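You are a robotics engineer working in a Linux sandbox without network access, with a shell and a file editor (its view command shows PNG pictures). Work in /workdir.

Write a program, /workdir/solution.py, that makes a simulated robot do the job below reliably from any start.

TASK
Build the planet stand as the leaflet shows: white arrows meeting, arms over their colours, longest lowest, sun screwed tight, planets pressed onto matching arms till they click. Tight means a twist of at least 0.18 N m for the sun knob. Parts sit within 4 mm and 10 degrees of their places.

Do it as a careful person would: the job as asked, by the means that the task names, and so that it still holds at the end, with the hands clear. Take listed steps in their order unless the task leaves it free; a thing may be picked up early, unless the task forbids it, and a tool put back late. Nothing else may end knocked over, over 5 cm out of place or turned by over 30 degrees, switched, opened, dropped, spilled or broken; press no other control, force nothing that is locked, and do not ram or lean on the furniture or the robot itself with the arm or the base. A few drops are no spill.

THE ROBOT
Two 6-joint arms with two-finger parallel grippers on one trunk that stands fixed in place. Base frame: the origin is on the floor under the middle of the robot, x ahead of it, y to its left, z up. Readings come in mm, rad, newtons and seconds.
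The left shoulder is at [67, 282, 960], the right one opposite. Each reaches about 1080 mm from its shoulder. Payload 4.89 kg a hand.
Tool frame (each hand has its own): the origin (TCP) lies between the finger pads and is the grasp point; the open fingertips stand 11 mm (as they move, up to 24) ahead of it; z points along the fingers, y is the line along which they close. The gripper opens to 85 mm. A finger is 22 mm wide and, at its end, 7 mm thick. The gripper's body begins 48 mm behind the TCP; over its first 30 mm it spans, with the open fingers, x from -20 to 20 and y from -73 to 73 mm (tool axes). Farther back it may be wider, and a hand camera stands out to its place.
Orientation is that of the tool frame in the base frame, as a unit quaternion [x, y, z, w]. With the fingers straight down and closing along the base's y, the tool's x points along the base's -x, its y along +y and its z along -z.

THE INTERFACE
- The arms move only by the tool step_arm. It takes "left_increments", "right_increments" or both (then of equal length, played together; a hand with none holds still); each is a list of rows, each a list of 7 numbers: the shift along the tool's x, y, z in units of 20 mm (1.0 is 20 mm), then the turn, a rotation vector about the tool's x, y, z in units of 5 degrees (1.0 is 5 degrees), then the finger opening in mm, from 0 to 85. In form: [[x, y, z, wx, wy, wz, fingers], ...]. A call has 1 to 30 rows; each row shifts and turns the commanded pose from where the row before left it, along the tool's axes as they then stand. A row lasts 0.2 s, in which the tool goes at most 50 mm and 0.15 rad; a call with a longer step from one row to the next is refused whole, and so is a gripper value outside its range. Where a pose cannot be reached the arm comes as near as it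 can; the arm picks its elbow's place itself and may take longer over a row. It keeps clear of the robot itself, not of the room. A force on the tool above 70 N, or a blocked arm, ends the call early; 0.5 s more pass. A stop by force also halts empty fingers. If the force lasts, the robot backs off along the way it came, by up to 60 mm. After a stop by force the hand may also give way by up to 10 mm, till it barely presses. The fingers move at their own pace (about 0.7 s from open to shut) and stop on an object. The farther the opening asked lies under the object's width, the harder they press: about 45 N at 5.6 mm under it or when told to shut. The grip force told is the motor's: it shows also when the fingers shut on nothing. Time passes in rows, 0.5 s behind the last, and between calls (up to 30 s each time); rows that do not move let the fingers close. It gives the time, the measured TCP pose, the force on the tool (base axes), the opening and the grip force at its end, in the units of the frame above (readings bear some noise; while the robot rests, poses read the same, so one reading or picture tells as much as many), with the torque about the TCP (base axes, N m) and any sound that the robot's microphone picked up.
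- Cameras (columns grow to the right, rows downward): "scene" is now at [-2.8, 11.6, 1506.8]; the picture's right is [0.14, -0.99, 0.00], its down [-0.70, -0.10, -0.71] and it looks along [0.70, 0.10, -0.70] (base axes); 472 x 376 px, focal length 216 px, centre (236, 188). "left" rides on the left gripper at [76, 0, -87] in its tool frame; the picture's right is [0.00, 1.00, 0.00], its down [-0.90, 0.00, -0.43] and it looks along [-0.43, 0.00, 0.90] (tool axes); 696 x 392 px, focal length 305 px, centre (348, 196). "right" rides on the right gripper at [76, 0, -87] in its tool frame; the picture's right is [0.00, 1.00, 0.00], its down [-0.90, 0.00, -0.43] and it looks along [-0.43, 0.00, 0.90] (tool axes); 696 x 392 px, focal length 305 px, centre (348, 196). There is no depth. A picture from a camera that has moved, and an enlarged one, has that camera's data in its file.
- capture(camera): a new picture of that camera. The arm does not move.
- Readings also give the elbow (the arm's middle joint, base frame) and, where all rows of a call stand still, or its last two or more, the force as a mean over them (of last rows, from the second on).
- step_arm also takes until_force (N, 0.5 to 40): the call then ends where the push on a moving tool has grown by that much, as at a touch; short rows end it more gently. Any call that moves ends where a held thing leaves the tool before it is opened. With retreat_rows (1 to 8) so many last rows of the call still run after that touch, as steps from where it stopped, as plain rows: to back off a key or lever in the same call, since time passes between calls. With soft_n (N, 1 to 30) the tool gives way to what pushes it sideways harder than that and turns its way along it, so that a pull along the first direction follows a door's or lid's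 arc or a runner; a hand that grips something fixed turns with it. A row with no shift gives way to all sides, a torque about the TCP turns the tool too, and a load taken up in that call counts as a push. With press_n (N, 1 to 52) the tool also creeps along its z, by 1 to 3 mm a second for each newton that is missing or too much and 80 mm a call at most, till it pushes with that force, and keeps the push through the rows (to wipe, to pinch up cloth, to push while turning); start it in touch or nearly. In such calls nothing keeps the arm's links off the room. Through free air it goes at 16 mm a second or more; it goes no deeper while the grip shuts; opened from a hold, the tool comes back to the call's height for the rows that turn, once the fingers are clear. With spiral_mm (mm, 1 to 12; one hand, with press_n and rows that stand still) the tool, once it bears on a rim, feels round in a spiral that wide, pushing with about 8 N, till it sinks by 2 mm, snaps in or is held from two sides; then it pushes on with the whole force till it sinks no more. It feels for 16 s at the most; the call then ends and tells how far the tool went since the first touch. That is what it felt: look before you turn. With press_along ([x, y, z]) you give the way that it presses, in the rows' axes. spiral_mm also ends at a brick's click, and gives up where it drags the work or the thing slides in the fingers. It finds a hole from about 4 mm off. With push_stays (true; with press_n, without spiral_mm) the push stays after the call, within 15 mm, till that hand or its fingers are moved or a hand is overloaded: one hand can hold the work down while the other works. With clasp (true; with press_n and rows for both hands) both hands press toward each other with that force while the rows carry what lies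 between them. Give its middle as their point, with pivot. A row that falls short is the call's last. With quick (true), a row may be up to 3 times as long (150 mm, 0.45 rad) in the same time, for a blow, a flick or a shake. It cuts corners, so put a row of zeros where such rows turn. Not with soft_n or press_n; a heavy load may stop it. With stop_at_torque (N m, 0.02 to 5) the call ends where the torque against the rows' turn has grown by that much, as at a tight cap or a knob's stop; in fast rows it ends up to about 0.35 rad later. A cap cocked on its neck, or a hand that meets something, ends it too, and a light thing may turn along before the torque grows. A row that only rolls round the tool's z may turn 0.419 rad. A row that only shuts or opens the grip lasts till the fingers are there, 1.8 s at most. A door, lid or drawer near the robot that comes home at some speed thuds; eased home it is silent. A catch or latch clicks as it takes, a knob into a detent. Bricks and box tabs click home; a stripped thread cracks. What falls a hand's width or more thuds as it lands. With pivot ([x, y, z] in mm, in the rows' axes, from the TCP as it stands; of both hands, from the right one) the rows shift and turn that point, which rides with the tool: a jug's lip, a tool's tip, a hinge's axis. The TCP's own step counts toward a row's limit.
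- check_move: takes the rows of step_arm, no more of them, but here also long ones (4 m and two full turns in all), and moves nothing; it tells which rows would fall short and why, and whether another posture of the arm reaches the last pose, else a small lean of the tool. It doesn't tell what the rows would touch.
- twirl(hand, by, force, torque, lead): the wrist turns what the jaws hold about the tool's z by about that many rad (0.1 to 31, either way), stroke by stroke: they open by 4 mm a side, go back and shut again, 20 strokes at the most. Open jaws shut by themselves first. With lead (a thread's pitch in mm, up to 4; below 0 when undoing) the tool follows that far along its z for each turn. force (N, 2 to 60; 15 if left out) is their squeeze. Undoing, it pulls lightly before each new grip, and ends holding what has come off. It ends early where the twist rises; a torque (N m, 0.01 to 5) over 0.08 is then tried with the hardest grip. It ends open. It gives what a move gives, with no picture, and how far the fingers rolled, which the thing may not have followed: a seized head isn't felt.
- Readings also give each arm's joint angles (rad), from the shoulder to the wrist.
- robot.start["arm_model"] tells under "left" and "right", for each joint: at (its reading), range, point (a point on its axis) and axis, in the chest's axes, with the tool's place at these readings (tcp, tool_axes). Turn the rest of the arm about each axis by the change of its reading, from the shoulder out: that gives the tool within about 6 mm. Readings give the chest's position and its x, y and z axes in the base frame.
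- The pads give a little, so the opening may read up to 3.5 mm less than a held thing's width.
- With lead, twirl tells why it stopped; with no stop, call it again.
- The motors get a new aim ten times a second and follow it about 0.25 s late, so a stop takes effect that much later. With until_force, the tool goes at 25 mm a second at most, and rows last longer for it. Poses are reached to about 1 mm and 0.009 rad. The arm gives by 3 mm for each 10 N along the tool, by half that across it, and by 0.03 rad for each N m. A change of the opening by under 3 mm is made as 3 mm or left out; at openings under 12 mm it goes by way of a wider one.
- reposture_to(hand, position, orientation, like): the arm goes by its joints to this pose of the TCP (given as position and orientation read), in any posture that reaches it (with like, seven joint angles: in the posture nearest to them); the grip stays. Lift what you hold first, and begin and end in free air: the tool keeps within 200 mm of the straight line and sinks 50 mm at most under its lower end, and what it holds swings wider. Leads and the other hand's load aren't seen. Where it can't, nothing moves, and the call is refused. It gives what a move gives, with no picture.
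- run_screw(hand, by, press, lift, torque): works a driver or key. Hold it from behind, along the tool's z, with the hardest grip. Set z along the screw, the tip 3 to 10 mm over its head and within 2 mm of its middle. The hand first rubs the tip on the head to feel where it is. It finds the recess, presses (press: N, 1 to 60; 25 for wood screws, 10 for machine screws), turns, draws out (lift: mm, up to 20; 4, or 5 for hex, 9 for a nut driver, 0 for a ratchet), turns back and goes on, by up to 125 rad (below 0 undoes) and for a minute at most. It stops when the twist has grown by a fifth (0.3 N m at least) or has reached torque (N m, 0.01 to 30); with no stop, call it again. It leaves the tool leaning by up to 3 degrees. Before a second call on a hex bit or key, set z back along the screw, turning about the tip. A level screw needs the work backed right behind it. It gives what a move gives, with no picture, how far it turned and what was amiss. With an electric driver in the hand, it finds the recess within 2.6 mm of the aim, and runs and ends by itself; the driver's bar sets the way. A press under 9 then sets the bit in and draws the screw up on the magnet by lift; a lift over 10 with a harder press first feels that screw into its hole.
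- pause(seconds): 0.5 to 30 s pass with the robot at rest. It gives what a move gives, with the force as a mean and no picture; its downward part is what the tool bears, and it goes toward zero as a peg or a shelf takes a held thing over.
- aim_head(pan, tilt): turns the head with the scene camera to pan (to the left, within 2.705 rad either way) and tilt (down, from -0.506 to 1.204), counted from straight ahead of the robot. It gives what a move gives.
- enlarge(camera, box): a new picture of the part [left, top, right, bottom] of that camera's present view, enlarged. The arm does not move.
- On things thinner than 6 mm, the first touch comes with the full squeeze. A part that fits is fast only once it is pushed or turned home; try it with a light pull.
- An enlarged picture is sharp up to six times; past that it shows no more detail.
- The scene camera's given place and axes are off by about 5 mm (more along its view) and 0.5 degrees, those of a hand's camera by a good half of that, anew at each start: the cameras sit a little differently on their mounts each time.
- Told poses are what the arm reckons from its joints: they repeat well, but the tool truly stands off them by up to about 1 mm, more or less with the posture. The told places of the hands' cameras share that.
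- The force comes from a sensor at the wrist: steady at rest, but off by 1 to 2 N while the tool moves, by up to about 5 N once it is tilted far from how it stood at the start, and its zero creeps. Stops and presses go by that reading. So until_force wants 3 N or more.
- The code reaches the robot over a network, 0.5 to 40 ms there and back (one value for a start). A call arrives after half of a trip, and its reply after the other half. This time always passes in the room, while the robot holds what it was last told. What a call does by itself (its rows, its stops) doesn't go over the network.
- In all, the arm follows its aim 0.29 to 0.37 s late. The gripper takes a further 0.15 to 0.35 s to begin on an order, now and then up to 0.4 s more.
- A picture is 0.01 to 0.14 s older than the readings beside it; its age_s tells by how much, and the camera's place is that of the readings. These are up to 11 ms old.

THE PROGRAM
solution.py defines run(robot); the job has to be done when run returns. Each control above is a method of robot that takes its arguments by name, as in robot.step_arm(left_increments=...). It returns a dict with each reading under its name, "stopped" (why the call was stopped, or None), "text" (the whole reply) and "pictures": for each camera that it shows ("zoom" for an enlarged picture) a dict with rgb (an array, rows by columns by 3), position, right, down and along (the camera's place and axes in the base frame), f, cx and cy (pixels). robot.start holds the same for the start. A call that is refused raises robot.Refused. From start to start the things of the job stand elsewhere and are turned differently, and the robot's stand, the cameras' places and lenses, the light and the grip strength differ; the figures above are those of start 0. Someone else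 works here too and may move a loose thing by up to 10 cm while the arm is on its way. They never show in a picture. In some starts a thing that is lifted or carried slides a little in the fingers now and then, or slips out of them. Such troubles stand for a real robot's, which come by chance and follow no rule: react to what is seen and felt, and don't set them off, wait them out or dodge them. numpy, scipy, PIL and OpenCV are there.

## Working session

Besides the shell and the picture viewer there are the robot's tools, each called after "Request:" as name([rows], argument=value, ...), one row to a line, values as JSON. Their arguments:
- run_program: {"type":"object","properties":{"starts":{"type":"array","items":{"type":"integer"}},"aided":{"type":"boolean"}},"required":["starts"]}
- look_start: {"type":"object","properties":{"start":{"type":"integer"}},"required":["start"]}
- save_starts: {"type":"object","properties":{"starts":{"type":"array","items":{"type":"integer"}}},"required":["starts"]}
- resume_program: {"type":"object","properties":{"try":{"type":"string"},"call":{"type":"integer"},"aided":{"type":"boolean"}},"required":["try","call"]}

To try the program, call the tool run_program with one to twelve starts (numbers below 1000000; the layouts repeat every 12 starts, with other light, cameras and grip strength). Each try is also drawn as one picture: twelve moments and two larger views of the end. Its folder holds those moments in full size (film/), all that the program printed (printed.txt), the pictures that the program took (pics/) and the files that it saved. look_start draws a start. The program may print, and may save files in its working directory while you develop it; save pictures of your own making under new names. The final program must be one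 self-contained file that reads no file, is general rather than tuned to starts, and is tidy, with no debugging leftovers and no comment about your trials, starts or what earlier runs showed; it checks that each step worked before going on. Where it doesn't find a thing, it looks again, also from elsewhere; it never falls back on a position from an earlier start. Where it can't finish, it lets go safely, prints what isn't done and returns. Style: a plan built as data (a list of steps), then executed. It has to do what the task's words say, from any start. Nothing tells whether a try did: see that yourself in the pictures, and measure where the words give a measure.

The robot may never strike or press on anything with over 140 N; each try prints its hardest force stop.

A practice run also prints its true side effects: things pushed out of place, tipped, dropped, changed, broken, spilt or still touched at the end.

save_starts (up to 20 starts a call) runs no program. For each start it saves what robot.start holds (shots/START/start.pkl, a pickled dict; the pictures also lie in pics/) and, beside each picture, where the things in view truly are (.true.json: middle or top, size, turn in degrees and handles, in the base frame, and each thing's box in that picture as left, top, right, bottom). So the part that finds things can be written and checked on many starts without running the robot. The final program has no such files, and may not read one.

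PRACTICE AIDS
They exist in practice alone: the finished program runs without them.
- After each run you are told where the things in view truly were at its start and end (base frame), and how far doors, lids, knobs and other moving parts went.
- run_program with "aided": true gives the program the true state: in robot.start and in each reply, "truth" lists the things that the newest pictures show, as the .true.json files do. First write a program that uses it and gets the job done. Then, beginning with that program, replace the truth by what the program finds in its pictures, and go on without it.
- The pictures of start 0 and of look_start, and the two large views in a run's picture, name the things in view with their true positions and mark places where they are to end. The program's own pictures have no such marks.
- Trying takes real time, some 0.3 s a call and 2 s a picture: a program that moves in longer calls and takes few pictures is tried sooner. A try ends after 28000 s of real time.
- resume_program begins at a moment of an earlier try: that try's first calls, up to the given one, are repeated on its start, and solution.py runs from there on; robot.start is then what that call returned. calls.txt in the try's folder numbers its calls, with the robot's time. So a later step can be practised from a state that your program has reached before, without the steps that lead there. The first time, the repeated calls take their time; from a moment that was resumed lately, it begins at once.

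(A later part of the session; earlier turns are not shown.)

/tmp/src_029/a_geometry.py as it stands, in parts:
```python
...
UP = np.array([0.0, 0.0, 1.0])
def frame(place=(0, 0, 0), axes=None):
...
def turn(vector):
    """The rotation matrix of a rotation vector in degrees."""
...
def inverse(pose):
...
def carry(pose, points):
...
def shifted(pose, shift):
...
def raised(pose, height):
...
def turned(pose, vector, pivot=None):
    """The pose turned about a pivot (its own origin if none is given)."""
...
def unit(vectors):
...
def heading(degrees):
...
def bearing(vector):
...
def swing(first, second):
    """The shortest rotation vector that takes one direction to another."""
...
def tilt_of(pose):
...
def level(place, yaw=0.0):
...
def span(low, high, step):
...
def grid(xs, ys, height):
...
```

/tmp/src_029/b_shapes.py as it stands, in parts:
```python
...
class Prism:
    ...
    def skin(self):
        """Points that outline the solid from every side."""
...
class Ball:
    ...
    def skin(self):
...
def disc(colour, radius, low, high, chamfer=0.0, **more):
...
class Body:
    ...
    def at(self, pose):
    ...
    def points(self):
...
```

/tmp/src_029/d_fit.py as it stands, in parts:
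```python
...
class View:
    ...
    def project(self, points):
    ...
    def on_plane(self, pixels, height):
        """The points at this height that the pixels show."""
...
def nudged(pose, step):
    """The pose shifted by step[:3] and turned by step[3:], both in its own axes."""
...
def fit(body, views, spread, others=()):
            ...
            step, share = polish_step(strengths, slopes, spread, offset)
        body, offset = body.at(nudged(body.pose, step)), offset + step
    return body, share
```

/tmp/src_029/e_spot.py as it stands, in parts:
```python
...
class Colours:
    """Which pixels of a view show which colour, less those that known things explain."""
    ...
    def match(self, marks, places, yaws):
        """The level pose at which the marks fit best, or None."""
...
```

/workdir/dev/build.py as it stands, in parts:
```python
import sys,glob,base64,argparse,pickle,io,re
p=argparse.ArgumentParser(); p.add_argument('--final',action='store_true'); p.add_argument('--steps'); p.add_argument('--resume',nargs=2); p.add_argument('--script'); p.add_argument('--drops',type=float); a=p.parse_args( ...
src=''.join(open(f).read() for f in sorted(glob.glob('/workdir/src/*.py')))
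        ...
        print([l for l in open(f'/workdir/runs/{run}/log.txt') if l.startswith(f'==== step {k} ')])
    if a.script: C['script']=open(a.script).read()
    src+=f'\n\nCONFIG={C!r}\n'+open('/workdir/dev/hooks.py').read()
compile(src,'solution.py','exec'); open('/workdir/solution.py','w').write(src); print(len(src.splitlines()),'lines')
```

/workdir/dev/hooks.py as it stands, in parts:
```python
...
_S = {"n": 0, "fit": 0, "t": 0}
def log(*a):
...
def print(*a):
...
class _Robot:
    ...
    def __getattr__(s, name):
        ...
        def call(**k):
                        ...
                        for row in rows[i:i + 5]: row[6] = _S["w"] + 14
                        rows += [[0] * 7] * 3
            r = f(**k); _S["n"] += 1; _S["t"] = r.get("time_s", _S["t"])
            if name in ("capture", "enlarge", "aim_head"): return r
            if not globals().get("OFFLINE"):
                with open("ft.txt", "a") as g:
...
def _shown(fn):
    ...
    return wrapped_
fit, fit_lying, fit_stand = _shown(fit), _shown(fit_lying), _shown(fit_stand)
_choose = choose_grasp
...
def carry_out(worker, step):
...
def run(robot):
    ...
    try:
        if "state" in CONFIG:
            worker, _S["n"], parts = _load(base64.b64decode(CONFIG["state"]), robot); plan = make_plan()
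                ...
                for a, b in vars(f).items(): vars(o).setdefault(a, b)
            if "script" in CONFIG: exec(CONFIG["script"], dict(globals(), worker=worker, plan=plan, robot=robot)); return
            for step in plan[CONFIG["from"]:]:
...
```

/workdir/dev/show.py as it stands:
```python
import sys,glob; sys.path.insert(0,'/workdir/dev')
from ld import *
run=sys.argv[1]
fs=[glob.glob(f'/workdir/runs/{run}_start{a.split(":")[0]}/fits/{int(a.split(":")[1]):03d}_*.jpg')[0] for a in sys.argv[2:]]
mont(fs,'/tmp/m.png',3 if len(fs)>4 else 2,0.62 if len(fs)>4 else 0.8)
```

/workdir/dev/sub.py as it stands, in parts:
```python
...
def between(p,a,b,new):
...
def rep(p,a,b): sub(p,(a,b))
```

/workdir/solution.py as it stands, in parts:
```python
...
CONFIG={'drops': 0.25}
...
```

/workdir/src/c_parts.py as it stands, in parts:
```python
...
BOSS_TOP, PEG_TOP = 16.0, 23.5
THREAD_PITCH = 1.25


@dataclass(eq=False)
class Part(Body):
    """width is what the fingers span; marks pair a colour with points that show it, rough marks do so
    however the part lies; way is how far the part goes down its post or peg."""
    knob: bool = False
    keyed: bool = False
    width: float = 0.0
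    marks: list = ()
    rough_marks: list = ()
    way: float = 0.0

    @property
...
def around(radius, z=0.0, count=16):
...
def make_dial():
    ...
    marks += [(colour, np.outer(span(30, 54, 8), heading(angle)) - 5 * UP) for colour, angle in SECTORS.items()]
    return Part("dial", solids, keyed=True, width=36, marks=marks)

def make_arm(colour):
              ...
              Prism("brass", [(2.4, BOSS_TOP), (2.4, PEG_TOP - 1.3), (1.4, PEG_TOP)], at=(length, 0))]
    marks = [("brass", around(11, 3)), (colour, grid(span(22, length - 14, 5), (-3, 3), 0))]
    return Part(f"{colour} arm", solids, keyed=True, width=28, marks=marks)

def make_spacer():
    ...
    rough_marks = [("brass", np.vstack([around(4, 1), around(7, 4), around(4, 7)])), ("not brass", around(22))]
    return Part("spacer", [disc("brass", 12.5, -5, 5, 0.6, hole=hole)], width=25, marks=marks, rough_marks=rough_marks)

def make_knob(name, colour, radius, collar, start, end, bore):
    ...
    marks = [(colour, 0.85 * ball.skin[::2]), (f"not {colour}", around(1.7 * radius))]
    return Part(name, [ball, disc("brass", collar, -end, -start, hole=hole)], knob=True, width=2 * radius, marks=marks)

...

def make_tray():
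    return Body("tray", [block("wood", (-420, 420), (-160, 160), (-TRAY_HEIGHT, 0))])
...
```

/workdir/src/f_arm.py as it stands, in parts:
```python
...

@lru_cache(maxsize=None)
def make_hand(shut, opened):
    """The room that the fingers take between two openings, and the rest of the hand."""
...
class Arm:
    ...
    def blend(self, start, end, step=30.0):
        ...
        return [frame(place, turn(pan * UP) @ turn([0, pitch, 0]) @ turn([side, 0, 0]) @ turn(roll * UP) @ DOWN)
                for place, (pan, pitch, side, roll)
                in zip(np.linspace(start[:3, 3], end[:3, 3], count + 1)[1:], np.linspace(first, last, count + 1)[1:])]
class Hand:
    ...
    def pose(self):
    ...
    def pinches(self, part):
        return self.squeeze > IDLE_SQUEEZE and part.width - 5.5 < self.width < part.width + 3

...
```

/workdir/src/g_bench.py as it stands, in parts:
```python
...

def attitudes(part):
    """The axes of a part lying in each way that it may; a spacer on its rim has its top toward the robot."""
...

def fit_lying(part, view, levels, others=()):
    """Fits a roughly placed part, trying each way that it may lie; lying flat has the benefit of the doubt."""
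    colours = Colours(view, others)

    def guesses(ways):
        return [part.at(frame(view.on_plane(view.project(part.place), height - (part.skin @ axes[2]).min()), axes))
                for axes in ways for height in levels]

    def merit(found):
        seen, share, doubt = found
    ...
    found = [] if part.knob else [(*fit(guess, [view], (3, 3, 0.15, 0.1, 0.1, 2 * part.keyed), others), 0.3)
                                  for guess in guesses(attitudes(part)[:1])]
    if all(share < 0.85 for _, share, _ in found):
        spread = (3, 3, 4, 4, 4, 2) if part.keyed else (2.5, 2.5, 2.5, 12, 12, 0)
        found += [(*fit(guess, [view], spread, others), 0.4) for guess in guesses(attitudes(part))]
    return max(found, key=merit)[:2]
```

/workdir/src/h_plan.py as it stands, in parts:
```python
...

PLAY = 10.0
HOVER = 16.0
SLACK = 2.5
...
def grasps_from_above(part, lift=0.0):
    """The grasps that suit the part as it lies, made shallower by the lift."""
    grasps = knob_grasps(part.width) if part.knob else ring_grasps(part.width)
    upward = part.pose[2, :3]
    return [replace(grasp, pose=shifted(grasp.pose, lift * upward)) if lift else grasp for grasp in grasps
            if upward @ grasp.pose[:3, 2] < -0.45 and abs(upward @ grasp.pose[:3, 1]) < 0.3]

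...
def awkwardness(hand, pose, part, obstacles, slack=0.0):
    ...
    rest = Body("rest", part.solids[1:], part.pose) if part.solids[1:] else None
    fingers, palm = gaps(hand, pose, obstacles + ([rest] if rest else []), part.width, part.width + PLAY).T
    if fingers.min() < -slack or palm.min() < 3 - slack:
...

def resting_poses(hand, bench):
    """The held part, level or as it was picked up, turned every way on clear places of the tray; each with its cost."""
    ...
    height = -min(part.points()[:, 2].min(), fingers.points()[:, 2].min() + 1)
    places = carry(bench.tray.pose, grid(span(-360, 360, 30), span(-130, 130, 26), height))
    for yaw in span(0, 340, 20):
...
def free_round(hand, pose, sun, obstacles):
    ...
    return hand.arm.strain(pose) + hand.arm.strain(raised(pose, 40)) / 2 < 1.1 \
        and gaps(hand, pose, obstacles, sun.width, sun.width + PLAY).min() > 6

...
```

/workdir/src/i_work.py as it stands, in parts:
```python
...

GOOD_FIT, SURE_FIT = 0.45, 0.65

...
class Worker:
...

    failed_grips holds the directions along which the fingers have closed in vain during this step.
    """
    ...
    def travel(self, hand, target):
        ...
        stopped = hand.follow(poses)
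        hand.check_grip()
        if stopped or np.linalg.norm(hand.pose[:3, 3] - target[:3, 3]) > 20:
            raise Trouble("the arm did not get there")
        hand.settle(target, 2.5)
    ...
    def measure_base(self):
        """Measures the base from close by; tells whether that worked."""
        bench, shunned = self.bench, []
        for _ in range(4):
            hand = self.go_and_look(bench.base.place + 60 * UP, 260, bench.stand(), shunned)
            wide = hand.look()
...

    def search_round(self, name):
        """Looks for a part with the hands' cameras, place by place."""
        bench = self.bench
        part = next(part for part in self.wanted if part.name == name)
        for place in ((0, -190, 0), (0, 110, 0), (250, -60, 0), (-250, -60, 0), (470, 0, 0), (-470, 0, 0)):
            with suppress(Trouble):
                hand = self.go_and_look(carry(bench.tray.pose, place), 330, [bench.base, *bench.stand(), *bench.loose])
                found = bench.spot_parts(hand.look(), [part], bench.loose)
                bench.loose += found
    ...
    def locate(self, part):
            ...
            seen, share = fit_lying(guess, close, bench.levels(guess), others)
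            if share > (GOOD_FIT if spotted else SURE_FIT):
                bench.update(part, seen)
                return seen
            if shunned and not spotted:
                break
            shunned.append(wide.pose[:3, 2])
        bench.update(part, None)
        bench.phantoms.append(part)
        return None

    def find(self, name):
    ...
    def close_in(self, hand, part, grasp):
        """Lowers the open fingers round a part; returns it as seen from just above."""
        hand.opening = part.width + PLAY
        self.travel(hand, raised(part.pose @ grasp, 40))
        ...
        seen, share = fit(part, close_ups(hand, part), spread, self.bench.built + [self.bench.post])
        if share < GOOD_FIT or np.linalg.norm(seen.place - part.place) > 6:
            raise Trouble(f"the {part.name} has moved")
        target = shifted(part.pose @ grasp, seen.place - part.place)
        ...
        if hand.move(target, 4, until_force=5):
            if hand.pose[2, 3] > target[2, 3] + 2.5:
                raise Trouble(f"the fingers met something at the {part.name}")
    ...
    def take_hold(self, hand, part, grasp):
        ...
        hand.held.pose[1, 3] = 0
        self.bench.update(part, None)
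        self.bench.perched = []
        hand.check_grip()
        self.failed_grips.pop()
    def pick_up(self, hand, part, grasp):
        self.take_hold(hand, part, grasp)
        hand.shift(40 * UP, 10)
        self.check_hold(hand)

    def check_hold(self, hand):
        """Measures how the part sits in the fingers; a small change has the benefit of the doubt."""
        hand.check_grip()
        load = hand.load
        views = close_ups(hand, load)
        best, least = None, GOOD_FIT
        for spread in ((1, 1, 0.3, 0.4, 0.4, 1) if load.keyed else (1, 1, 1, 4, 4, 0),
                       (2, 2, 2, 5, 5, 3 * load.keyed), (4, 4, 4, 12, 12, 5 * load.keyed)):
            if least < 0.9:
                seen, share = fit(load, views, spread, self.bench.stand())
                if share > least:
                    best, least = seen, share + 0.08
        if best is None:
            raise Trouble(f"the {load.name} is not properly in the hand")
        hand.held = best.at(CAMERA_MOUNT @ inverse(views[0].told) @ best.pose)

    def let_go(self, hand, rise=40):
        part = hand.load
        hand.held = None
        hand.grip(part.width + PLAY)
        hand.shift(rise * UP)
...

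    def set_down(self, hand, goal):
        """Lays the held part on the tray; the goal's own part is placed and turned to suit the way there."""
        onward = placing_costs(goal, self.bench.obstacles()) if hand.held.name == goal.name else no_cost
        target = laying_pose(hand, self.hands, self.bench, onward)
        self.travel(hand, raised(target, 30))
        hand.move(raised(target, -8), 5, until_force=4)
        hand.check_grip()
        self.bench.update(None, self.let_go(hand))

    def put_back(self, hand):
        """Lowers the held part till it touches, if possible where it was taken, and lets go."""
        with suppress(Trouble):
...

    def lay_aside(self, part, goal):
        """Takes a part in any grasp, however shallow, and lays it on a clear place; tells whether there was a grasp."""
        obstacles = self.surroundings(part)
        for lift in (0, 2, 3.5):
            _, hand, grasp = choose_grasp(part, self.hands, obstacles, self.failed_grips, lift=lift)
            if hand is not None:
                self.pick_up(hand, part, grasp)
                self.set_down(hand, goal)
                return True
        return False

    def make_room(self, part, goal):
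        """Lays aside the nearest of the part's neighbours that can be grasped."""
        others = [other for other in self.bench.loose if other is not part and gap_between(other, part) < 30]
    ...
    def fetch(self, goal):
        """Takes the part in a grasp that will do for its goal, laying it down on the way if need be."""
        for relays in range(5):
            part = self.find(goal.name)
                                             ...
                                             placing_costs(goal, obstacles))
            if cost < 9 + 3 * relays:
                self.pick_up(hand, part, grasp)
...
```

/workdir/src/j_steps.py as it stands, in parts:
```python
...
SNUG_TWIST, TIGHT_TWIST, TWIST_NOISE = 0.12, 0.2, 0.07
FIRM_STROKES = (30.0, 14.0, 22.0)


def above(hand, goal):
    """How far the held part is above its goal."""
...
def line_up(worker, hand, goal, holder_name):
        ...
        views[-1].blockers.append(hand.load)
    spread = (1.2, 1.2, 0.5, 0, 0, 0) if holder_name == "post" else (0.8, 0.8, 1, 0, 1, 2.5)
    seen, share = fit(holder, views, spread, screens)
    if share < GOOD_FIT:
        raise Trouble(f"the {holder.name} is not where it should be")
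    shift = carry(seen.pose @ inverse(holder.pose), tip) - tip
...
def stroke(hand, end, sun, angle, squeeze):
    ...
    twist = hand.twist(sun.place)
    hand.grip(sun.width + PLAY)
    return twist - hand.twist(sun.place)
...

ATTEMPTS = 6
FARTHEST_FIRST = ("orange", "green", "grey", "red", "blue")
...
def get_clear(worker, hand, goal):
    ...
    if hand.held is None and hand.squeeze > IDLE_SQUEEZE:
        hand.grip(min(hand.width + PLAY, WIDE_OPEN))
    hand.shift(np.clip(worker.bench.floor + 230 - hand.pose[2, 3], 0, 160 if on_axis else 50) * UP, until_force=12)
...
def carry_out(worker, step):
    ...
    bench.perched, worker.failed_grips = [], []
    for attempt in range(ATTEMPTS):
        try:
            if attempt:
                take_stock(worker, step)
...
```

View /tmp/m.png

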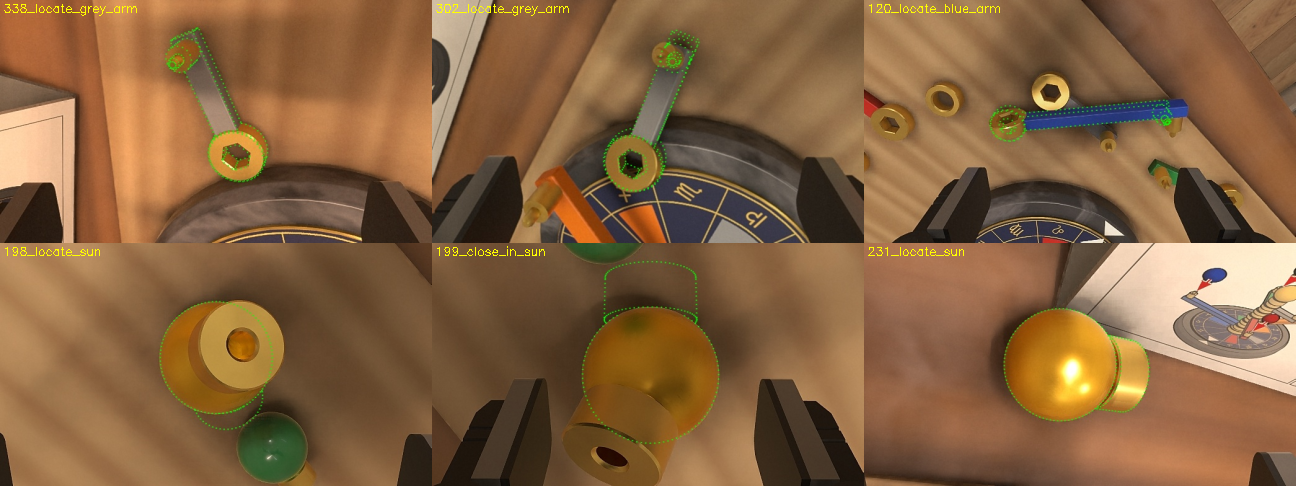

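```bash
cd /workdir && grep -E "^##|TEST DROP|==== step|line_up .* arm|stroke [0-9]" runs/030_start49/log.txt | grep -v " n=" | cut -c1-160 | tail -52; for r in runs/029_start* runs/030_start*; do echo -n "$r: "; grep -E "line_up .* arm" $r/log.txt | sed -E 's/.*line_up ([a-z]+) arm.*rot \[ *[-0-9.]+ +[-0-9.]+ +([-0-9.]+) *\].*/\1 \2/' | tr '\n' ' '; echo; done
```

```text
==== step 4 spacer call 225 time 347.5
   TEST DROP at row 13
## [238] spacer: the spacer is no longer in the fingers
==== step 5 red arm call 280 time 438.2
==== step 6 spacer call 320 time 487.7
==== step 7 green arm call 345 time 527.0
==== step 8 spacer call 385 time 585.4
==== step 9 grey arm call 413 time 619.2
==== step 10 spacer call 441 time 669.3
==== step 11 sun call 477 time 727.1
   TEST DROP at row 15
## [492] sun: the sun is no longer in the fingers
   TEST DROP at row 8
## [522] sun: the sun is no longer in the fingers
   TEST DROP at row 11
## [554] sun: the sun is no longer in the fingers
   TEST DROP at row 9
## [584] sun: the sun is no longer in the fingers
   stroke 160 sq 4 twist 0.04
   stroke 160 sq 4 twist 0.01
   stroke 160 sq 4 twist 0.00
   stroke 160 sq 4 twist -0.00
   stroke 160 sq 4 twist 0.03
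   stroke 160 sq 4 twist 0.03
   stroke 160 sq 4 twist 0.02
   stroke 160 sq 4 twist 0.00
   stroke 160 sq 4 twist 0.01
   stroke 160 sq 4 twist 0.05
   stroke 160 sq 4 twist 0.03
   stroke 160 sq 4 twist 0.02
   stroke 160 sq 4 twist 0.06
   stroke 160 sq 4 twist 0.16
   stroke 30 sq 4 twist 0.25
   stroke 14 sq 6 twist 0.21
   stroke 22 sq 8 twist 0.23
   stroke 30 sq 10 twist 0.58
   stroke 14 sq 12 twist 0.58
==== step 12 orange planet call 785 time 1290.9
   TEST DROP at row 3
## [800] orange planet: the orange planet is no longer in the fingers
   TEST DROP at row 2
## [834] orange planet: the orange planet is no longer in the fingers
   fit286 line_up orange arm q=0.54 at [859.31  33.26 810.89] d [-0.79  0.04  0.17] rot [-0.44 -0.74 -4.28] tilt 0.9 yaw -34.0
==== step 13 green planet call 884 time 1485.9
   fit295 line_up green arm q=0.78 at [859.26  33.36 851.72] d [-0.84  0.14  0.99] rot [ 0.08 -0.11 -3.98] tilt 0.1 yaw 26.3
==== step 14 grey planet call 912 time 1530.7
   fit311 line_up grey arm q=0.69 at [859.68  33.09 871.34] d [-0.42 -0.13  0.62] rot [-0.53 -0.01 -2.17] tilt 0.5 yaw -91.9
==== step 15 red planet call 955 time 1618.3
   fit321 line_up red arm q=0.46 at [860.14  33.61 831.62] d [0.04 0.39 0.9 ] rot [-0.04  0.1  -3.07] tilt 0.1 yaw -152.8
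==== step 16 blue planet call 985 time 1667.1
   fit331 line_up blue arm q=0.51 at [860.34  32.73 792.54] d [ 0.24 -0.49  1.82] rot [ 0.01 -0.01 -6.34] tilt 0.0 yaw 83.9
## [1014] The stand is built.
runs/029_start36: grey -1.95 green -1.64 red -1.56 orange -1.85 blue -1.3 
runs/029_start37: grey -1.07 green -2.06 red -0.44 blue -1.24 
runs/029_start38: grey 0.42 green -0.29 red -0.98 orange -0.85 blue -0.31 
runs/029_start39: 
runs/029_start40: grey -1.31 green -1.1 red -1.33 orange -0.42 blue -0.42 
runs/029_start41: grey -1.43 green -1.4 red 1.06 red 0.24 orange -0.6 blue -0.89 
runs/029_start42: grey -0.71 green -1.26 red -1.24 orange -1.28 blue -0.48 
runs/029_start43: grey -1.74 green -2.03 red -1.36 red -1.23 orange -0.41 blue -0.66 
runs/029_start44: grey 0.07 green -1. red -0.62 blue -0.9 
runs/029_start45: grey -0.33 green -1.84 red -0.92 orange -0.67 blue 0.19 
runs/029_start46: grey -1.47 green -0.28 red -0.87 red -0.83 orange 0.64 blue 0.14 
runs/029_start47: grey -0.93 green -1.85 red -0.45 orange -0.63 blue -0.57 
runs/030_start48: 
runs/030_start49: orange -4.28 green -3.98 grey -2.17 red -3.07 blue -6.34 
runs/030_start50: 
runs/030_start51: 
runs/030_start52: 
runs/030_start53: orange -1.77 green -2.08 grey -1.34 red -0.46 blue -0.07 
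runs/030_start54: orange -1.61 green -1.43 grey -1.12 red -1.4 blue 0.16 
runs/030_start55: 
runs/030_start56: green -0.82 grey 0.13 red -0.58 blue -0.07 
runs/030_start57: orange -0.31 green -1.5 grey 1.32 red 0.24 blue 0.29 
runs/030_start58: 
runs/030_start59: orange -0.36 green -1.31 grey 0.15 red -0.28 blue -0.77 
```

```bash
cd /workdir && ls runs/030_start49 | grep -v -E "^(round|survey|state)"; grep -E "measure_base base|   base " runs/030_start49/log.txt | cut -c1-160; grep -E "slid .* arm" runs/030_start49/log.txt; grep -E "check_hold (blue|orange) arm" runs/030_start49/log.txt | cut -c1-160; python3 dev/show.py 030 49:331 49:286
```

```text
calls.txt
film
film.png
fits
ft.txt
log.txt
pics
printed.txt
solution.py
   fit14 measure_base base q=0.82 at [861.17  34.25 772.05] d [-0.22  0.18  0.93] rot [ 0.   -0.   -0.85] tilt 0.0 yaw 90.1
   base [861.17  34.25 772.05] 90.1 tray [818.19  34.88 748.05] ['leaflet', 'wall']
   fit24 measure_base base q=0.75 at [859.78  34.69 772.72] d [ 0.17 -0.52  2.03] rot [0.   0.   0.36] tilt 0.0 yaw 90.4
   fit65 measure_base base q=0.80 at [860.94  34.08 772.  ] d [-0.25 -0.    1.07] rot [0.   0.   0.13] tilt 0.0 yaw 90.1
   fit123 measure_base base q=0.82 at [861.47  34.06 772.32] d [-0.52  0.13  1.2 ] rot [ 0.   -0.    0.19] tilt 0.0 yaw 90.2
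   fit216 measure_base base q=0.67 at [860.47  34.31 772.16] d [-0.19 -0.22  1.76] rot [ 0.    0.   -0.95] tilt 0.0 yaw 90.1
   fit229 measure_base base q=0.68 at [860.58  34.41 772.38] d [-0.25 -0.17  1.87] rot [ 0.   0.  -0.9] tilt 0.0 yaw 90.1
   fit240 measure_base base q=0.72 at [861.25  34.09 772.1 ] d [-0.3  -0.13  0.93] rot [0.   0.   0.12] tilt 0.0 yaw 90.1
   fit249 measure_base base q=0.67 at [860.71  34.03 772.23] d [-0.06 -0.2   1.6 ] rot [0.   0.   0.04] tilt 0.0 yaw 90.0
   fit271 measure_base base q=0.69 at [860.69  32.06 771.89] d [-0.13  0.13  0.86] rot [-0.    0.    0.06] tilt 0.0 yaw 90.1
   fit279 measure_base base q=0.77 at [860.1   33.22 771.77] d [-0.35  0.27  0.97] rot [ 0.   -0.    0.29] tilt 0.0 yaw 90.3
   slid blue arm [-0.4  -1.29  1.9 ]
   slid orange arm [-0.34  0.19  3.69]
   slid red arm [-0.56 -0.27  1.  ]
   slid green arm [-0.65 -0.29  1.28]
   slid grey arm [-0.05  0.25 -0.1 ]
   fit63 check_hold blue arm q=0.89 at [ 883.55 -325.52  792.31] d [0.58 0.36 0.18] rot [-0.12 -0.02  0.1 ] tilt 0.1 yaw -85.9
   fit94 check_hold blue arm q=0.86 at [ 851.61 -100.47  792.61] d [ 0.49 -0.34  0.38] rot [-0.13 -0.04  0.09] tilt 0.1 yaw -87.3
   fit98 check_hold blue arm q=0.87 at [688.84 -23.16 793.09] d [0.22 0.22 0.33] rot [-0.1  -0.04  0.3 ] tilt 0.2 yaw 92.5
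   fit100 check_hold blue arm q=0.83 at [861.57  34.56 919.03] d [ 0.31  0.78 -0.28] rot [ 0.07 -0.05  0.01] tilt 0.1 yaw 90.0
   fit101 check_hold blue arm q=0.71 at [860.13  36.35 888.07] d [ 0.39  0.43 -0.28] rot [-0.08  0.04  0.04] tilt 0.1 yaw 90.1
   fit102 check_hold blue arm q=0.85 at [860.    36.28 886.86] d [ 0.26  0.36 -1.49] rot [-3.47  1.84 -0.07] tilt 3.8 yaw 90.0
   fit112 check_hold orange arm q=0.92 at [ 763.07 -326.88  793.33] d [0.25 0.58 0.06] rot [-0.34 -0.3  -0.69] tilt 0.4 yaw -52.5
   fit114 check_hold orange arm q=0.81 at [861.14  35.02 918.37] d [ 0.8   0.62 -0.33] rot [0.13 0.23 0.03] tilt 0.5 yaw -29.7
   fit115 check_hold orange arm q=0.82 at [861.13  35.02 918.22] d [ 0.79  0.62 -0.48] rot [0.15 0.28 0.03] tilt 0.6 yaw -29.7
   fit116 check_hold orange arm q=0.82 at [861.13  35.02 918.22] d [ 0.79  0.62 -0.49] rot [0.15 0.28 0.03] tilt 0.6 yaw -29.7
   fit117 check_hold orange arm q=0.82 at [860.77  36.27 888.15] d [ 0.68  0.59 -0.68] rot [0.11 0.27 0.02] tilt 0.3 yaw -29.8
```

```bash
cd /workdir && cat runs/02[6-9]_start*/log.txt runs/030_start*/log.txt | grep -o "stopped in row.*\|row [0-9]* .*" | sed -E 's/row [0-9]+/row N/; s/[0-9.]+ N/X N/; s/(left|right) hand/H/; s/\{.*//' | sort | uniq -c | sort -rn | head; cat runs/030_start*/log.txt | grep -o "{'[a-z_]*':" | sort | uniq -c; cat runs/029_start*/log.txt runs/030_start*/log.txt | grep " locate " | grep -v " n=" | sed -E 's/.* locate ([a-z]+ )?(arm|planet|sun|spacer|dial) q=([0-9]\.[0-9]).*/\2 \3/' | sort | uniq -c | awk '{printf "%s %s:%s  ", $2,$3,$1}'
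```

```text
    711 stopped in row N (H): FORCE 
     37 stopped in row N (H): it sank and bears again, or is held from 
     26 stopped in row N (H): the held thing left the tool 
      6 stopped in row N (H): it sank and bears again, or is held fro 
      2 stopped in row N (H): the force on the tool passed its limit  
     38 {'heard':
    102 {'press_n':
    601 {'until_force':
arm 0.0:5  arm 0.1:1  arm 0.2:7  arm 0.3:11  arm 0.4:12  arm 0.5:7  arm 0.6:3  arm 0.7:22  arm 0.8:100  arm 0.9:33  dial 0.8:9  dial 0.9:16  planet 0.0:6  planet 0.7:17  planet 0.8:90  planet 0.9:54  planet 1.0:2  spacer 0.0:2  spacer 0.3:6  spacer 0.4:1  spacer 0.5:1  spacer 0.8:21  spacer 0.9:126  sun 0.4:2  sun 0.5:2  sun 0.6:2  sun 0.7:1  sun 0.8:14  sun 0.9:22  
```

```bash
cd /workdir && cp -r src /tmp/src_030 && cat dev/sub.py && cat > /tmp/patch1.py <<'EOF'
import sys; sys.path.insert(0,'/workdir/dev')
from sub import *
C='/workdir/src/c_parts.py'; G='/workdir/src/g_bench.py'; H='/workdir/src/h_plan.py'; I='/workdir/src/i_work.py'; J='/workdir/src/j_steps.py'; F='/workdir/src/f_arm.py'
rep(C,'''THREAD_PITCH = 1.25
''','''THREAD_PITCH = 1.25
BAR_WIDTH, FINGER_PLAY = 11.0, 10.0
''')
rep(C,'''    """width is what the fingers span; marks pair a colour with points that show it, rough marks do so
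    however the part lies; way is how far the part goes down its post or peg."""
    knob: bool = False
    keyed: bool = False
    width: float = 0.0
    marks: list = ()
    rough_marks: list = ()
    way: float = 0.0
''','''    """A part of the kit.

    width is what the fingers span, and leeway how much more that may turn out to be;
    marks pair a colour with points that show it, rough marks do so however the part lies;
    tilts are the ways in which it may lie other than level; way is how far it goes down its post or peg.
    """
    knob: bool = False
    keyed: bool = False
    width: float = 0.0
    leeway: float = 0.0
    marks: list = ()
    rough_marks: list = ()
    tilts: list = ()
    way: float = 0.0

    @property
    def opening(self):
        """How far the fingers open to pass round the part."""
        return self.width + FINGER_PLAY + 2 * self.leeway
''')
rep(C,'''    return Part("dial", solids, keyed=True, width=36, marks=marks)''','''    return Part("dial", solids, keyed=True, width=36, marks=marks, tilts=around(10, count=6))''')
rep(C,'''    marks = [("brass", around(11, 3)), (colour, grid(span(22, length - 14, 5), (-3, 3), 0))]
    return Part(f"{colour} arm", solids, keyed=True, width=28, marks=marks)''','''    bar = grid(span(22, length - 14, 5), (-3, 3), 0)
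    marks, rough_marks = [("brass", around(11, 3)), (colour, bar)], [("brass", around(5, 7)), (colour, bar + 4 * UP)]
    tilts = [*around(12, count=4), (0, 25, 0), (0, -25, 0), *((roll, 0, 0) for roll in (-115, -90, 90, 115))]
    return Part(f"{colour} arm", solids, keyed=True, width=28, marks=marks, rough_marks=rough_marks, tilts=tilts)''')
rep(C,'''    return Part("spacer", [disc("brass", 12.5, -5, 5, 0.6, hole=hole)], width=25, marks=marks, rough_marks=rough_marks)''',
'''    tilts = [*around(33, count=6), *90 * heading(span(195, 345, 30))]
    return Part("spacer", [disc("brass", 12.5, -5, 5, 0.6, hole=hole)], width=25, marks=marks, rough_marks=rough_marks,
                tilts=tilts)''')
rep(C,'''    return Part(name, [ball, disc("brass", collar, -end, -start, hole=hole)], knob=True, width=2 * radius, marks=marks)''',
'''    tilts = [*around(82, count=12), *around(125, count=7), *around(163, count=3)]
    return Part(name, [ball, disc("brass", collar, -end, -start, hole=hole)], knob=True, width=2 * radius, marks=marks,
                tilts=tilts)''')
rep(C,'''def make_tray():''','''def makeshift(part):
    """The part for a rough hold: a knob as a ball with something sticking out, an arm with its bar first."""
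    if part.knob:
        return replace(part, solids=part.solids[:1], skin=None, pose=level(part.place), leeway=part.depth - part.width / 2)
    if part.name.endswith("arm"):
        hub, bar, *rest = part.solids
        return replace(part, solids=[bar, hub, *rest], width=BAR_WIDTH, leeway=4.0)
    return part


def make_tray():''')
between(G,'def attitudes(part):','def fit_lying','')
rep(G,'''    colours = Colours(view, others)

    def guesses(ways):
        return [part.at(frame(view.on_plane(view.project(part.place), height - (part.skin @ axes[2]).min()), axes))
                for axes in ways for height in levels]
''','''    colours = Colours(view, others)

    def guesses(*tilts):
        ways = [turn(part.keyed * bearing(part.pose[:3, 0]) * UP) @ turn(tilt) for tilt in (0 * UP, *tilts)]
        return [part.at(frame(view.on_plane(view.project(part.place), height - (part.skin @ axes[2]).min()), axes))
                for axes in ways for height in levels]
''')
rep(G,'for guess in guesses(attitudes(part)[:1])]','for guess in guesses()]')
rep(G,'''spread = (3, 3, 4, 4, 4, 2) if part.keyed''','''spread = (3, 3, 4, 6, 5, 4) if part.keyed''')
rep(G,'for guess in guesses(attitudes(part))]','for guess in guesses(*part.tilts)]')
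rep(F,'part.width - 5.5 < self.width < part.width + 3','-5.5 < self.width - part.width < 3 + part.leeway')
rep(H,'PLAY = 10.0\n','')
between(H,'@lru_cache(maxsize=None)\ndef ring_grasps','@lru_cache(maxsize=None)\ndef knob_grasps','''def corner_grasp(corner, width, azimuth, lean, roll):
    """The grasp that has the pads' lowest corners at this point."""
    axes = leaning(azimuth, lean, roll)
    to_corner = fingertip(width) * axes[:, 2] + 11 * axes[:, 0] * np.sign(axes[:, 0] @ heading(azimuth))
    return Grasp(frame(corner - to_corner, axes), (lean, roll), ((lean - 28) / 25) ** 2)


@lru_cache(maxsize=None)
def ring_grasps(width):
    """The pads' lowest corners take the hub's sides, so that the post passes in front of the hand."""
    return [corner_grasp(np.interp(lean, (0, 23, 42, 70), (11, 3, 3, -3)) * heading(azimuth) - 4 * UP,
                         width, azimuth, lean, roll)
            for azimuth, lean, roll in product(span(0, 350, 10), (0, 10, 20, 26, 31, 36, 42, 50, 60, 70), (0, 180))]


@lru_cache(maxsize=None)
def bar_grasps(length):
    """The pads take an arm's bar, from any of its four sides."""
    grasps = [corner_grasp(np.array([x, 0, -4.0]), BAR_WIDTH, azimuth, lean, roll)
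              for x, azimuth, lean, roll in product(span(24, length - 16, 8), (0, 180), (0, 20, 35, 50), (0, 180))]
    return [Grasp(turned(grasp.pose, (side, 0, 0), -UP), grasp.style, grasp.cost + abs(grasp.pose[0, 3] / length - 0.35))
            for grasp in grasps for side in (0, 90, 180, 270)]


''')
rep(H,'''    grasps = knob_grasps(part.width) if part.knob else ring_grasps(part.width)
    upward = part.pose[2, :3]
    return [replace(grasp, pose=shifted(grasp.pose, lift * upward)) if lift else grasp for grasp in grasps
            if upward @ grasp.pose[:3, 2] < -0.45 and abs(upward @ grasp.pose[:3, 1]) < 0.3]''','''    if part.width == BAR_WIDTH:
        grasps, askew = bar_grasps(part.skin[:, 0].max()), 0.6
    else:
        grasps, askew = (knob_grasps if part.knob else ring_grasps)(part.width), 0.3
    upward = part.pose[2, :3]
    return [replace(grasp, pose=shifted(grasp.pose, lift * upward)) if lift else grasp for grasp in grasps
            if upward @ grasp.pose[:3, 2] < -0.45 and abs(upward @ grasp.pose[:3, 1]) < askew]''')
rep(H,'part.width, part.width + PLAY).T','part.width, part.opening).T')
rep(H,'sun.width, sun.width + PLAY)','sun.width, sun.opening)')
between(H,'def resting_poses','    places = carry(bench.tray.pose','''def resting_axes(hand):
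    """How to lay the held part down: a ring level, a knob with its collar low, as nearly as the hand allows."""
    axes = (hand.picked_at @ hand.held.pose)[:3, :3]
    for angle in np.linspace(max(tilt_of(axes) - 85 * hand.held.knob, 0), 0, 19):
        rotation = turn(angle * unit(swing(axes[:, 2], UP)))
        _, closing, pointing = rotation[2] @ hand.picked_at[:3, :3]
        if abs(closing) < 0.72 and pointing < -0.3:
            break
    return rotation @ axes


def resting_poses(hand, bench):
    """The held part turned every way on clear places of the tray; each with its cost."""
    others = [body for body in bench.obstacles() if body not in (bench.table, bench.tray)]
    part = hand.held.at(frame(axes=resting_axes(hand)))
    fingers, palm = (body.at(part.pose @ inverse(hand.held.pose))
                     for body in make_hand(round(part.width), round(part.opening)))
    height = -min(body.points()[:, 2].min() + sunk for body, sunk in ((part, 0), (fingers, 1), (palm, 0)))
''')
# worker
rep(I,'''        bench, shunned = self.bench, []
        for _ in range(3):
            hand = self.go_and_look(middle_of''','''        bench, shunned, best, least = self.bench, [], None, GOOD_FIT
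        while len(shunned) < 3 and least < SURE_FIT:
            hand = self.go_and_look(middle_of''')
rep(I,'''            if share > (GOOD_FIT if spotted else SURE_FIT):
                bench.update(part, seen)
                return seen
            if shunned and not spotted:
                break
            shunned.append(wide.pose[:3, 2])
        bench.update(part, None)
        bench.phantoms.append(part)
        return None
''','''            if share > (least if spotted else SURE_FIT):
                best, least = seen, share
            if shunned and not spotted:
                break
            shunned.append(wide.pose[:3, 2])
        bench.update(part, best)
        if best is None:
            bench.phantoms.append(part)
        return best
''')
rep(I,'hand.opening = part.width + PLAY','hand.opening = part.opening')
rep(I,'''        if share < GOOD_FIT or np.linalg.norm(seen.place - part.place) > 6:
            raise Trouble(f"the {part.name} has moved")''','''        if share < (ROUGH_FIT if part.leeway else GOOD_FIT) or np.linalg.norm(seen.place - part.place) > 6 + part.leeway:
            raise Trouble(f"the {part.name} has moved")''')
rep(I,'GOOD_FIT, SURE_FIT = 0.45, 0.65','ROUGH_FIT, GOOD_FIT, SURE_FIT = 0.2, 0.45, 0.65')
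rep(I,'target[2, 3] + 2.5:','target[2, 3] + 2.5 + part.leeway:')
rep(I,'''        hand.check_grip()
        self.failed_grips.pop()
''','''        hand.check_grip()
''')
rep(I,'''        hand.shift(40 * UP, 10)
        self.check_hold(hand)
''','''        hand.shift(40 * UP, 10)
        self.check_hold(hand)
        self.failed_grips = []
''')
rep(I,'best, least = None, GOOD_FIT\n        for spread','best, least = load if load.leeway else None, GOOD_FIT\n        for spread')
rep(I,'hand.grip(part.width + PLAY)','hand.grip(part.opening)')
between(I,'    def set_down','    def put_back','''    def set_down(self, hand, goal):
        """Lays the held part on the tray; the goal's own part is placed and turned to suit the way there."""
        own = hand.held.name == goal.name and not hand.held.leeway
        target = laying_pose(hand, self.hands, self.bench, placing_costs(goal, self.bench.obstacles()) if own else no_cost)
        self.travel(hand, raised(target, 30))
        hand.move(raised(target, -8), 5, until_force=4)
        hand.check_grip()
        laid = self.let_go(hand)
        self.bench.update(None, self.wanted_part(laid.name).at(laid.pose))

''')
rep(I,'''        part = next(part for part in self.wanted if part.name == name)
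        for place''','''        for place''')
rep(I,'found = bench.spot_parts(hand.look(), [part], bench.loose)','found = bench.spot_parts(hand.look(), [self.wanted_part(name)], bench.loose)')
rep(I,'''    def search_round(self, name):''','''    def wanted_part(self, name):
        return next(part for part in self.wanted if part.name == name)

    def search_round(self, name):''')
between(I,'    def lay_aside','    def make_room','''    def lay_aside(self, part, goal):
        """Takes a part in any grasp, however shallow or rough, and lays it on a clear place; tells whether there was one."""
        obstacles = self.surroundings(part)
        holds = [part, makeshift(part)][::-1 if len(self.failed_grips) % 3 == 2 else 1]
        for lift, hold in product((0, 2, 3.5), dict.fromkeys(holds)):
            _, hand, grasp = choose_grasp(hold, self.hands, obstacles, self.failed_grips, lift=lift)
            if hand is not None:
                self.pick_up(hand, hold, grasp)
                self.set_down(hand, goal)
                return True
        return False

''')
rep(I,'''        self.bench.update(part, None)
        self.bench.perched = []
        hand.check_grip()''','''        self.bench.loose = [other for other in self.bench.loose if other.marks is not part.marks or other.place @ other.place != part.place @ part.place]
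        self.bench.perched = []
        hand.check_grip()''')
rep(I,'for relays in range(5):','for relays in range(6):')
rep(I,'if cost < 9 + 3 * relays:','if cost < 9 + 3 * relays and len(self.failed_grips) < 2:')
rep(J,'hand.grip(sun.width + PLAY)','hand.grip(sun.opening)')
rep(J,'min(hand.width + PLAY, WIDE_OPEN)','min(hand.width + FINGER_PLAY, WIDE_OPEN)')
rep(J,'ATTEMPTS = 6','ATTEMPTS = 10')
EOF
python3 /tmp/patch1.py; grep -n "PLAY" src/*.py
```

```text
def sub(p,*pairs):
    p='/workdir/'+p; s=open(p).read()
    for a,b in pairs:
        assert a in s,(p,a); s=s.replace(a,b)
    open(p,'w').write(s)
def between(p,a,b,new):
    p='/workdir/'+p; s=open(p).read(); i=s.index(a); j=s.index(b,i) if b else len(s)
    open(p,'w').write(s[:i]+new+s[j:])
def rep(p,a,b): sub(p,(a,b))
src/h_plan.py:5:PLAY = 10.0
src/h_plan.py:79:    fingers, palm = gaps(hand, pose, obstacles + ([rest] if rest else []), part.width, part.width + PLAY).T
src/h_plan.py:235:        and gaps(hand, pose, obstacles, sun.width, sun.width + PLAY).min() > 6
src/i_work.py:211:        hand.opening = part.width + PLAY
src/i_work.py:261:        hand.grip(part.width + PLAY)
src/j_steps.py:142:    hand.grip(sun.width + PLAY)
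src/j_steps.py:226:        hand.grip(min(hand.width + PLAY, WIDE_OPEN))Traceback (most recent call last):
  File "/tmp/patch1.py", line 4, in <module>
    rep(C,'''THREAD_PITCH = 1.25
    ~~~^^^^^^^^^^^^^^^^^^^^^^^^^
    ''','''THREAD_PITCH = 1.25
    ^^^^^^^^^^^^^^^^^^^^^^^^^^
    BAR_WIDTH, FINGER_PLAY = 11.0, 10.0
    ^^^^^^^^^^^^^^^^^^^^^^^^^^^^^^^^^^^
    ''')
    ^^^^
  File "/workdir/dev/sub.py", line 9, in rep
    def rep(p,a,b): sub(p,(a,b))
                    ~~~^^^^^^^^^
  File "/workdir/dev/sub.py", line 2, in sub
    p='/workdir/'+p; s=open(p).read()
                       ~~~~^^^
FileNotFoundError: [Errno 2] No such file or directory: '/workdir//workdir/src/c_parts.py'
```

```bash
cd /workdir && python3 - <<'EOF'
s=open('/tmp/patch1.py').read().replace("'/workdir/src/","'src/")
i=s.index("rep(I,'''        self.bench.update(part, None)\n        self.bench.perched = []"); j=s.index("rep(I,'for relays in range(5)")
s=s[:i]+'''rep(G,"""        self.loose = [part for part in self.loose if part is not old] + ([new] if new is not None else [])
""","""        self.loose = [part for part in self.loose if old is None or (part.place != old.place).any()]
        self.loose += [new] if new is not None else []
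""")
'''+s[j:]
open('/tmp/patch1.py','w').write(s)
EOF
python3 /tmp/patch1.py; grep -n "PLAY" src/*.py; python3 - <<'EOF'
import sys; sys.path.insert(0,'/workdir/dev')
from sub import *
I='src/i_work.py'; J='src/j_steps.py'; D='src/d_fit.py'
rep(D,'''        body, offset = body.at(nudged(body.pose, step)), offset + step
    return body, share
''','''        body, offset = body.at(nudged(body.pose, step)), offset + step
    return body, share


def fit_widening(body, views, spreads, others):
    """Fits with ever wider spreads; a small change has the benefit of the doubt."""
    best, least = (body, 0.0), 0.0
    for spread in spreads:
        if least < 0.9:
            found = fit(body, views, spread, others)
            if found[1] > least:
                best, least = found, found[1] + 0.08
    return best
''')
between(I,'    def check_hold','    def let_go','''    def check_hold(self, hand):
        """Measures how the part sits in the fingers."""
        hand.check_grip()
        load = hand.load
        views = close_ups(hand, load)
        spreads = ((1, 1, 0.3, 0.4, 0.4, 1) if load.keyed else (1, 1, 1, 4, 4, 0),
                   (2, 2, 2, 5, 5, 3 * load.keyed), (4, 4, 4, 12, 12, 5 * load.keyed))
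        seen, share = fit_widening(load, views, spreads, self.bench.stand())
        if share > GOOD_FIT:
            hand.held = seen.at(CAMERA_MOUNT @ inverse(views[0].told) @ seen.pose)
        elif not load.leeway:
            raise Trouble(f"the {load.name} is not properly in the hand")

''')
rep(J,'''    spread = (1.2, 1.2, 0.5, 0, 0, 0) if holder_name == "post" else (0.8, 0.8, 1, 0, 1, 2.5)
    seen, share = fit(holder, views, spread, screens)
    if share < GOOD_FIT:
''','''    spreads = POST_SPREADS if holder_name == "post" else ARM_SPREADS
    seen, share = fit_widening(holder, views, spreads, screens)
    if share < GOOD_FIT - 0.02 * worker.attempt:
''')
rep(J,'''FIRM_STROKES = (30.0, 14.0, 22.0)
''','''FIRM_STROKES = (30.0, 14.0, 22.0)
POST_SPREADS = ((1.2, 1.2, 0.5, 0, 0, 0), (2, 2, 2, 0, 0, 0))
ARM_SPREADS = ((0.8, 0.8, 1, 0, 1, 2.5), (1.5, 1.5, 2, 0, 1.5, 3.5))
''')
rep(J,'''    for attempt in range(ATTEMPTS):
        try:
            if attempt:''','''    for worker.attempt in range(ATTEMPTS):
        try:
            if worker.attempt:''')
rep(I,'''        self.failed_grips = []

    # Moving''','''        self.attempt, self.failed_grips = 0, []

    # Moving''')
rep(I,'''    failed_grips holds the directions along which the fingers have closed in vain during this step.''','''    attempt counts the failed tries at the present step;
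    failed_grips holds the directions along which the fingers have closed in vain since they last took something.''')
rep('dev/hooks.py','fit, fit_lying, fit_stand = _shown(fit), _shown(fit_lying), _shown(fit_stand)','fit, fit_lying, fit_stand, fit_widening = _shown(fit), _shown(fit_lying), _shown(fit_stand), _shown(fit_widening)')
rep('dev/hooks.py','''rows += [[0] * 7] * 3
            r = f(**k);''','''rows += [[0] * 7] * 3; _S["cut"] = True
            r = f(**k)
            if _S.pop("cut", False): r["stopped"] = r["stopped"] or "test drop"
           ''')
rep('dev/hooks.py','''            r = f(**k)
            if _S.pop("cut", False): r["stopped"] = r["stopped"] or "test drop"
            _S["n"]''','''            r = f(**k)
            if _S.pop("cut", False): r["stopped"] = r["stopped"] or "test drop"
            _S["n"]''')
EOF
python3 dev/build.py; sed -n 20,26p dev/hooks.py
```

```text
src/c_parts.py:14:BAR_WIDTH, FINGER_PLAY = 11.0, 10.0
src/c_parts.py:37:        return self.width + FINGER_PLAY + 2 * self.leeway
src/j_steps.py:226:        hand.grip(min(hand.width + FINGER_PLAY, WIDE_OPEN))
2150 lines
                elif "travel" in names and _S.pop("fresh", False):
                    rows = k.get("left_increments") or k.get("right_increments")
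                    if rows[0][6] == 0 and len(rows) > 6 and rng.random() < CONFIG["drops"]:
                        i = rng.integers(0, min(len(rows) - 5, 16)); del rows[i + 7:]; log("   TEST DROP at row", i)
                        for row in rows[i:i + 5]: row[6] = _S["w"] + 14
                        rows += [[0] * 7] * 3; _S["cut"] = True
            r = f(**k)
```

```bash
cd /workdir && python3 - <<'EOF'
import sys; sys.path.insert(0,'/workdir/dev')
from sub import *
rep('src/j_steps.py','''    for worker.attempt in range(ATTEMPTS):
        try:
            if worker.attempt:''','''    for attempt in range(ATTEMPTS):
        worker.attempt = attempt
        try:
            if attempt:''')
rep('dev/build.py',"p.add_argument('--drops',type=float);","p.add_argument('--drops',type=float); p.add_argument('--cases',nargs='*');")
rep('dev/build.py',"    if a.script:","""    if a.cases:
        C['cases']={}; C['model']=base64.b64encode(pickle.dumps(pickle.load(open('/workdir/shots/0/start.pkl','rb'))['arm_model'])).decode()
        for c in a.cases:
            run,k,*n=c.split(':'); L=[l.split() for l in open(f'/workdir/runs/{run}/log.txt') if re.match(r'\\d+ \\d+s ',l)]
            l=[l for l in L if not n or int(l[0])<=int(n[0])][-1]; print(run,'call',l[0],l[1])
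            C['cases'][float(l[1][:-1])]=(base64.b64encode(open(f'/workdir/runs/{run}/state{k}.pkl','rb').read()).decode(),int(k))
    if a.script:""")
rep('dev/hooks.py','''        if "state" in CONFIG:''','''        if "cases" in CONFIG:
            CONFIG["state"], CONFIG["from"] = CONFIG["cases"][min(CONFIG["cases"], key=lambda t: abs(t - robot.start["time_s"]))]
        if "state" in CONFIG:''')
rep('dev/hooks.py','''            if "script" in CONFIG:''','''            if "cases" in CONFIG:
                for h in worker.hands: h.reply, h.held = robot.start, None; h.opening = round(h.width)
                worker.busy = max(worker.hands, key=lambda h: h.pose[0, 3]); worker.bench.loose = []
                carry_out(worker, plan[CONFIG["from"]]); worker.park(); raise SystemExit
            if "script" in CONFIG:''')
EOF
python3 dev/build.py --cases 030_start48:9 030_start51:9 030_start52:1 030_start50:11 030_start55:11 030_start56:12 030_start58:11; tail -2 runs/030_start48/calls.txt | cut -c1-200; ls runs | tail -3
```

```text
030_start48 call 641 1145s
030_start51 call 690 1217s
030_start52 call 207 359s
030_start50 call 556 843s
030_start55 call 524 801s
030_start56 call 896 1601s
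030_start58 call 670 1172s
2157 lines
640 1143.7 s step_arm
641 1144.7 s step_arm
030_start57
030_start58
030_start59
```

Request:
resume_program(try="030_start48", call=641)

```text
start 48: the program ran to its end; ended at 1566 s after 128 calls; force stops 0; side effects: none; picture: runs/031_start48/film.png
truly, at the start (base frame, mm): zodiac dial middle [861.0, 295.0, 755.0], turned -8.0 degrees; blue planet arm middle [768.0, -118.0, 764.0], turned 91.0 degrees; brass spacer middle [699.0, -225.0, 754.0], turned 130.0 degrees; orange planet arm middle [882.0, -162.0, 764.0], turned -94.0 degrees; brass spacer middle [993.0, -338.0, 745.0], turned 138.0 degrees; red planet arm middle [661.0, 45.0, 764.0], turned 169.0 degrees; brass spacer middle [926.0, -294.0, 754.0], turned 18.0 degrees; green planet arm middle [690.0, 205.0, 764.0], turned 96.0 degrees; brass spacer middle [698.0, -90.0, 754.0], turned 161.0 degrees; grey planet arm middle [938.0, -114.0, 764.0], turned -75.0 degrees; brass spacer middle [773.0, -249.0, 754.0], turned 114.0 degrees; blue planet middle [681.0, 424.0, 765.0], turned -90.0 degrees; orange planet middle [893.0, 531.0, 757.0], turned 67.0 degrees; red planet middle [789.0, 491.0, 761.0], turned -78.0 degrees; green planet middle [862.0, 493.0, 762.0], turned 3.0 degrees; grey planet middle [893.0, 422.0, 760.0], turned -149.0 degrees
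truly, at the end (base frame, mm): zodiac dial middle [860.0, 84.0, 779.0], turned -91.0 degrees; blue planet arm middle [860.0, 142.0, 801.0], turned 90.0 degrees; brass spacer middle [710.0, -203.0, 754.0], turned 111.0 degrees; orange planet arm middle [902.0, 60.0, 821.0], turned -30.0 degrees; brass spacer middle [860.0, 85.0, 821.0], turned 153.0 degrees; red planet arm middle [825.0, 65.0, 841.0], turned -150.0 degrees; brass spacer middle [860.0, 85.0, 841.0], turned 92.0 degrees; green planet arm middle [889.0, 101.0, 859.0], turned 30.0 degrees; brass spacer middle [860.0, 85.0, 862.0], turned 169.0 degrees; grey planet arm middle [916.0, -42.0, 764.0], turned -65.0 degrees; brass spacer middle [860.0, 84.0, 801.0], turned 144.0 degrees; blue planet middle [680.0, 424.0, 765.0], turned -90.0 degrees; orange planet middle [893.0, 531.0, 757.0], turned 67.0 degrees; red planet middle [789.0, 491.0, 761.0], turned -78.0 degrees; green planet middle [862.0, 493.0, 762.0], turned 3.0 degrees; grey planet middle [893.0, 422.0, 760.0], turned -149.0 degrees
[558 1152s] grey arm: the grey arm cannot be grasped where it lies
[570 1192s] grey arm: the grey arm cannot be grasped where it lies
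[582 1237s] grey arm: the grey arm cannot be grasped where it lies
[595 1283s] grey arm: the grey arm cannot be grasped where it lies
[608 1330s] grey arm: the grey arm cannot be grasped where it lies
[621 1375s] grey arm: the grey arm cannot be grasped where it lies
[635 1420s] grey arm: the grey arm cannot be grasped where it lies
[647 1460s] grey arm: the grey arm cannot be grasped where it lies
[660 1501s] grey arm: the grey arm cannot be grasped where it lies
[674 1544s] grey arm: the grey arm cannot be grasped where it lies
```

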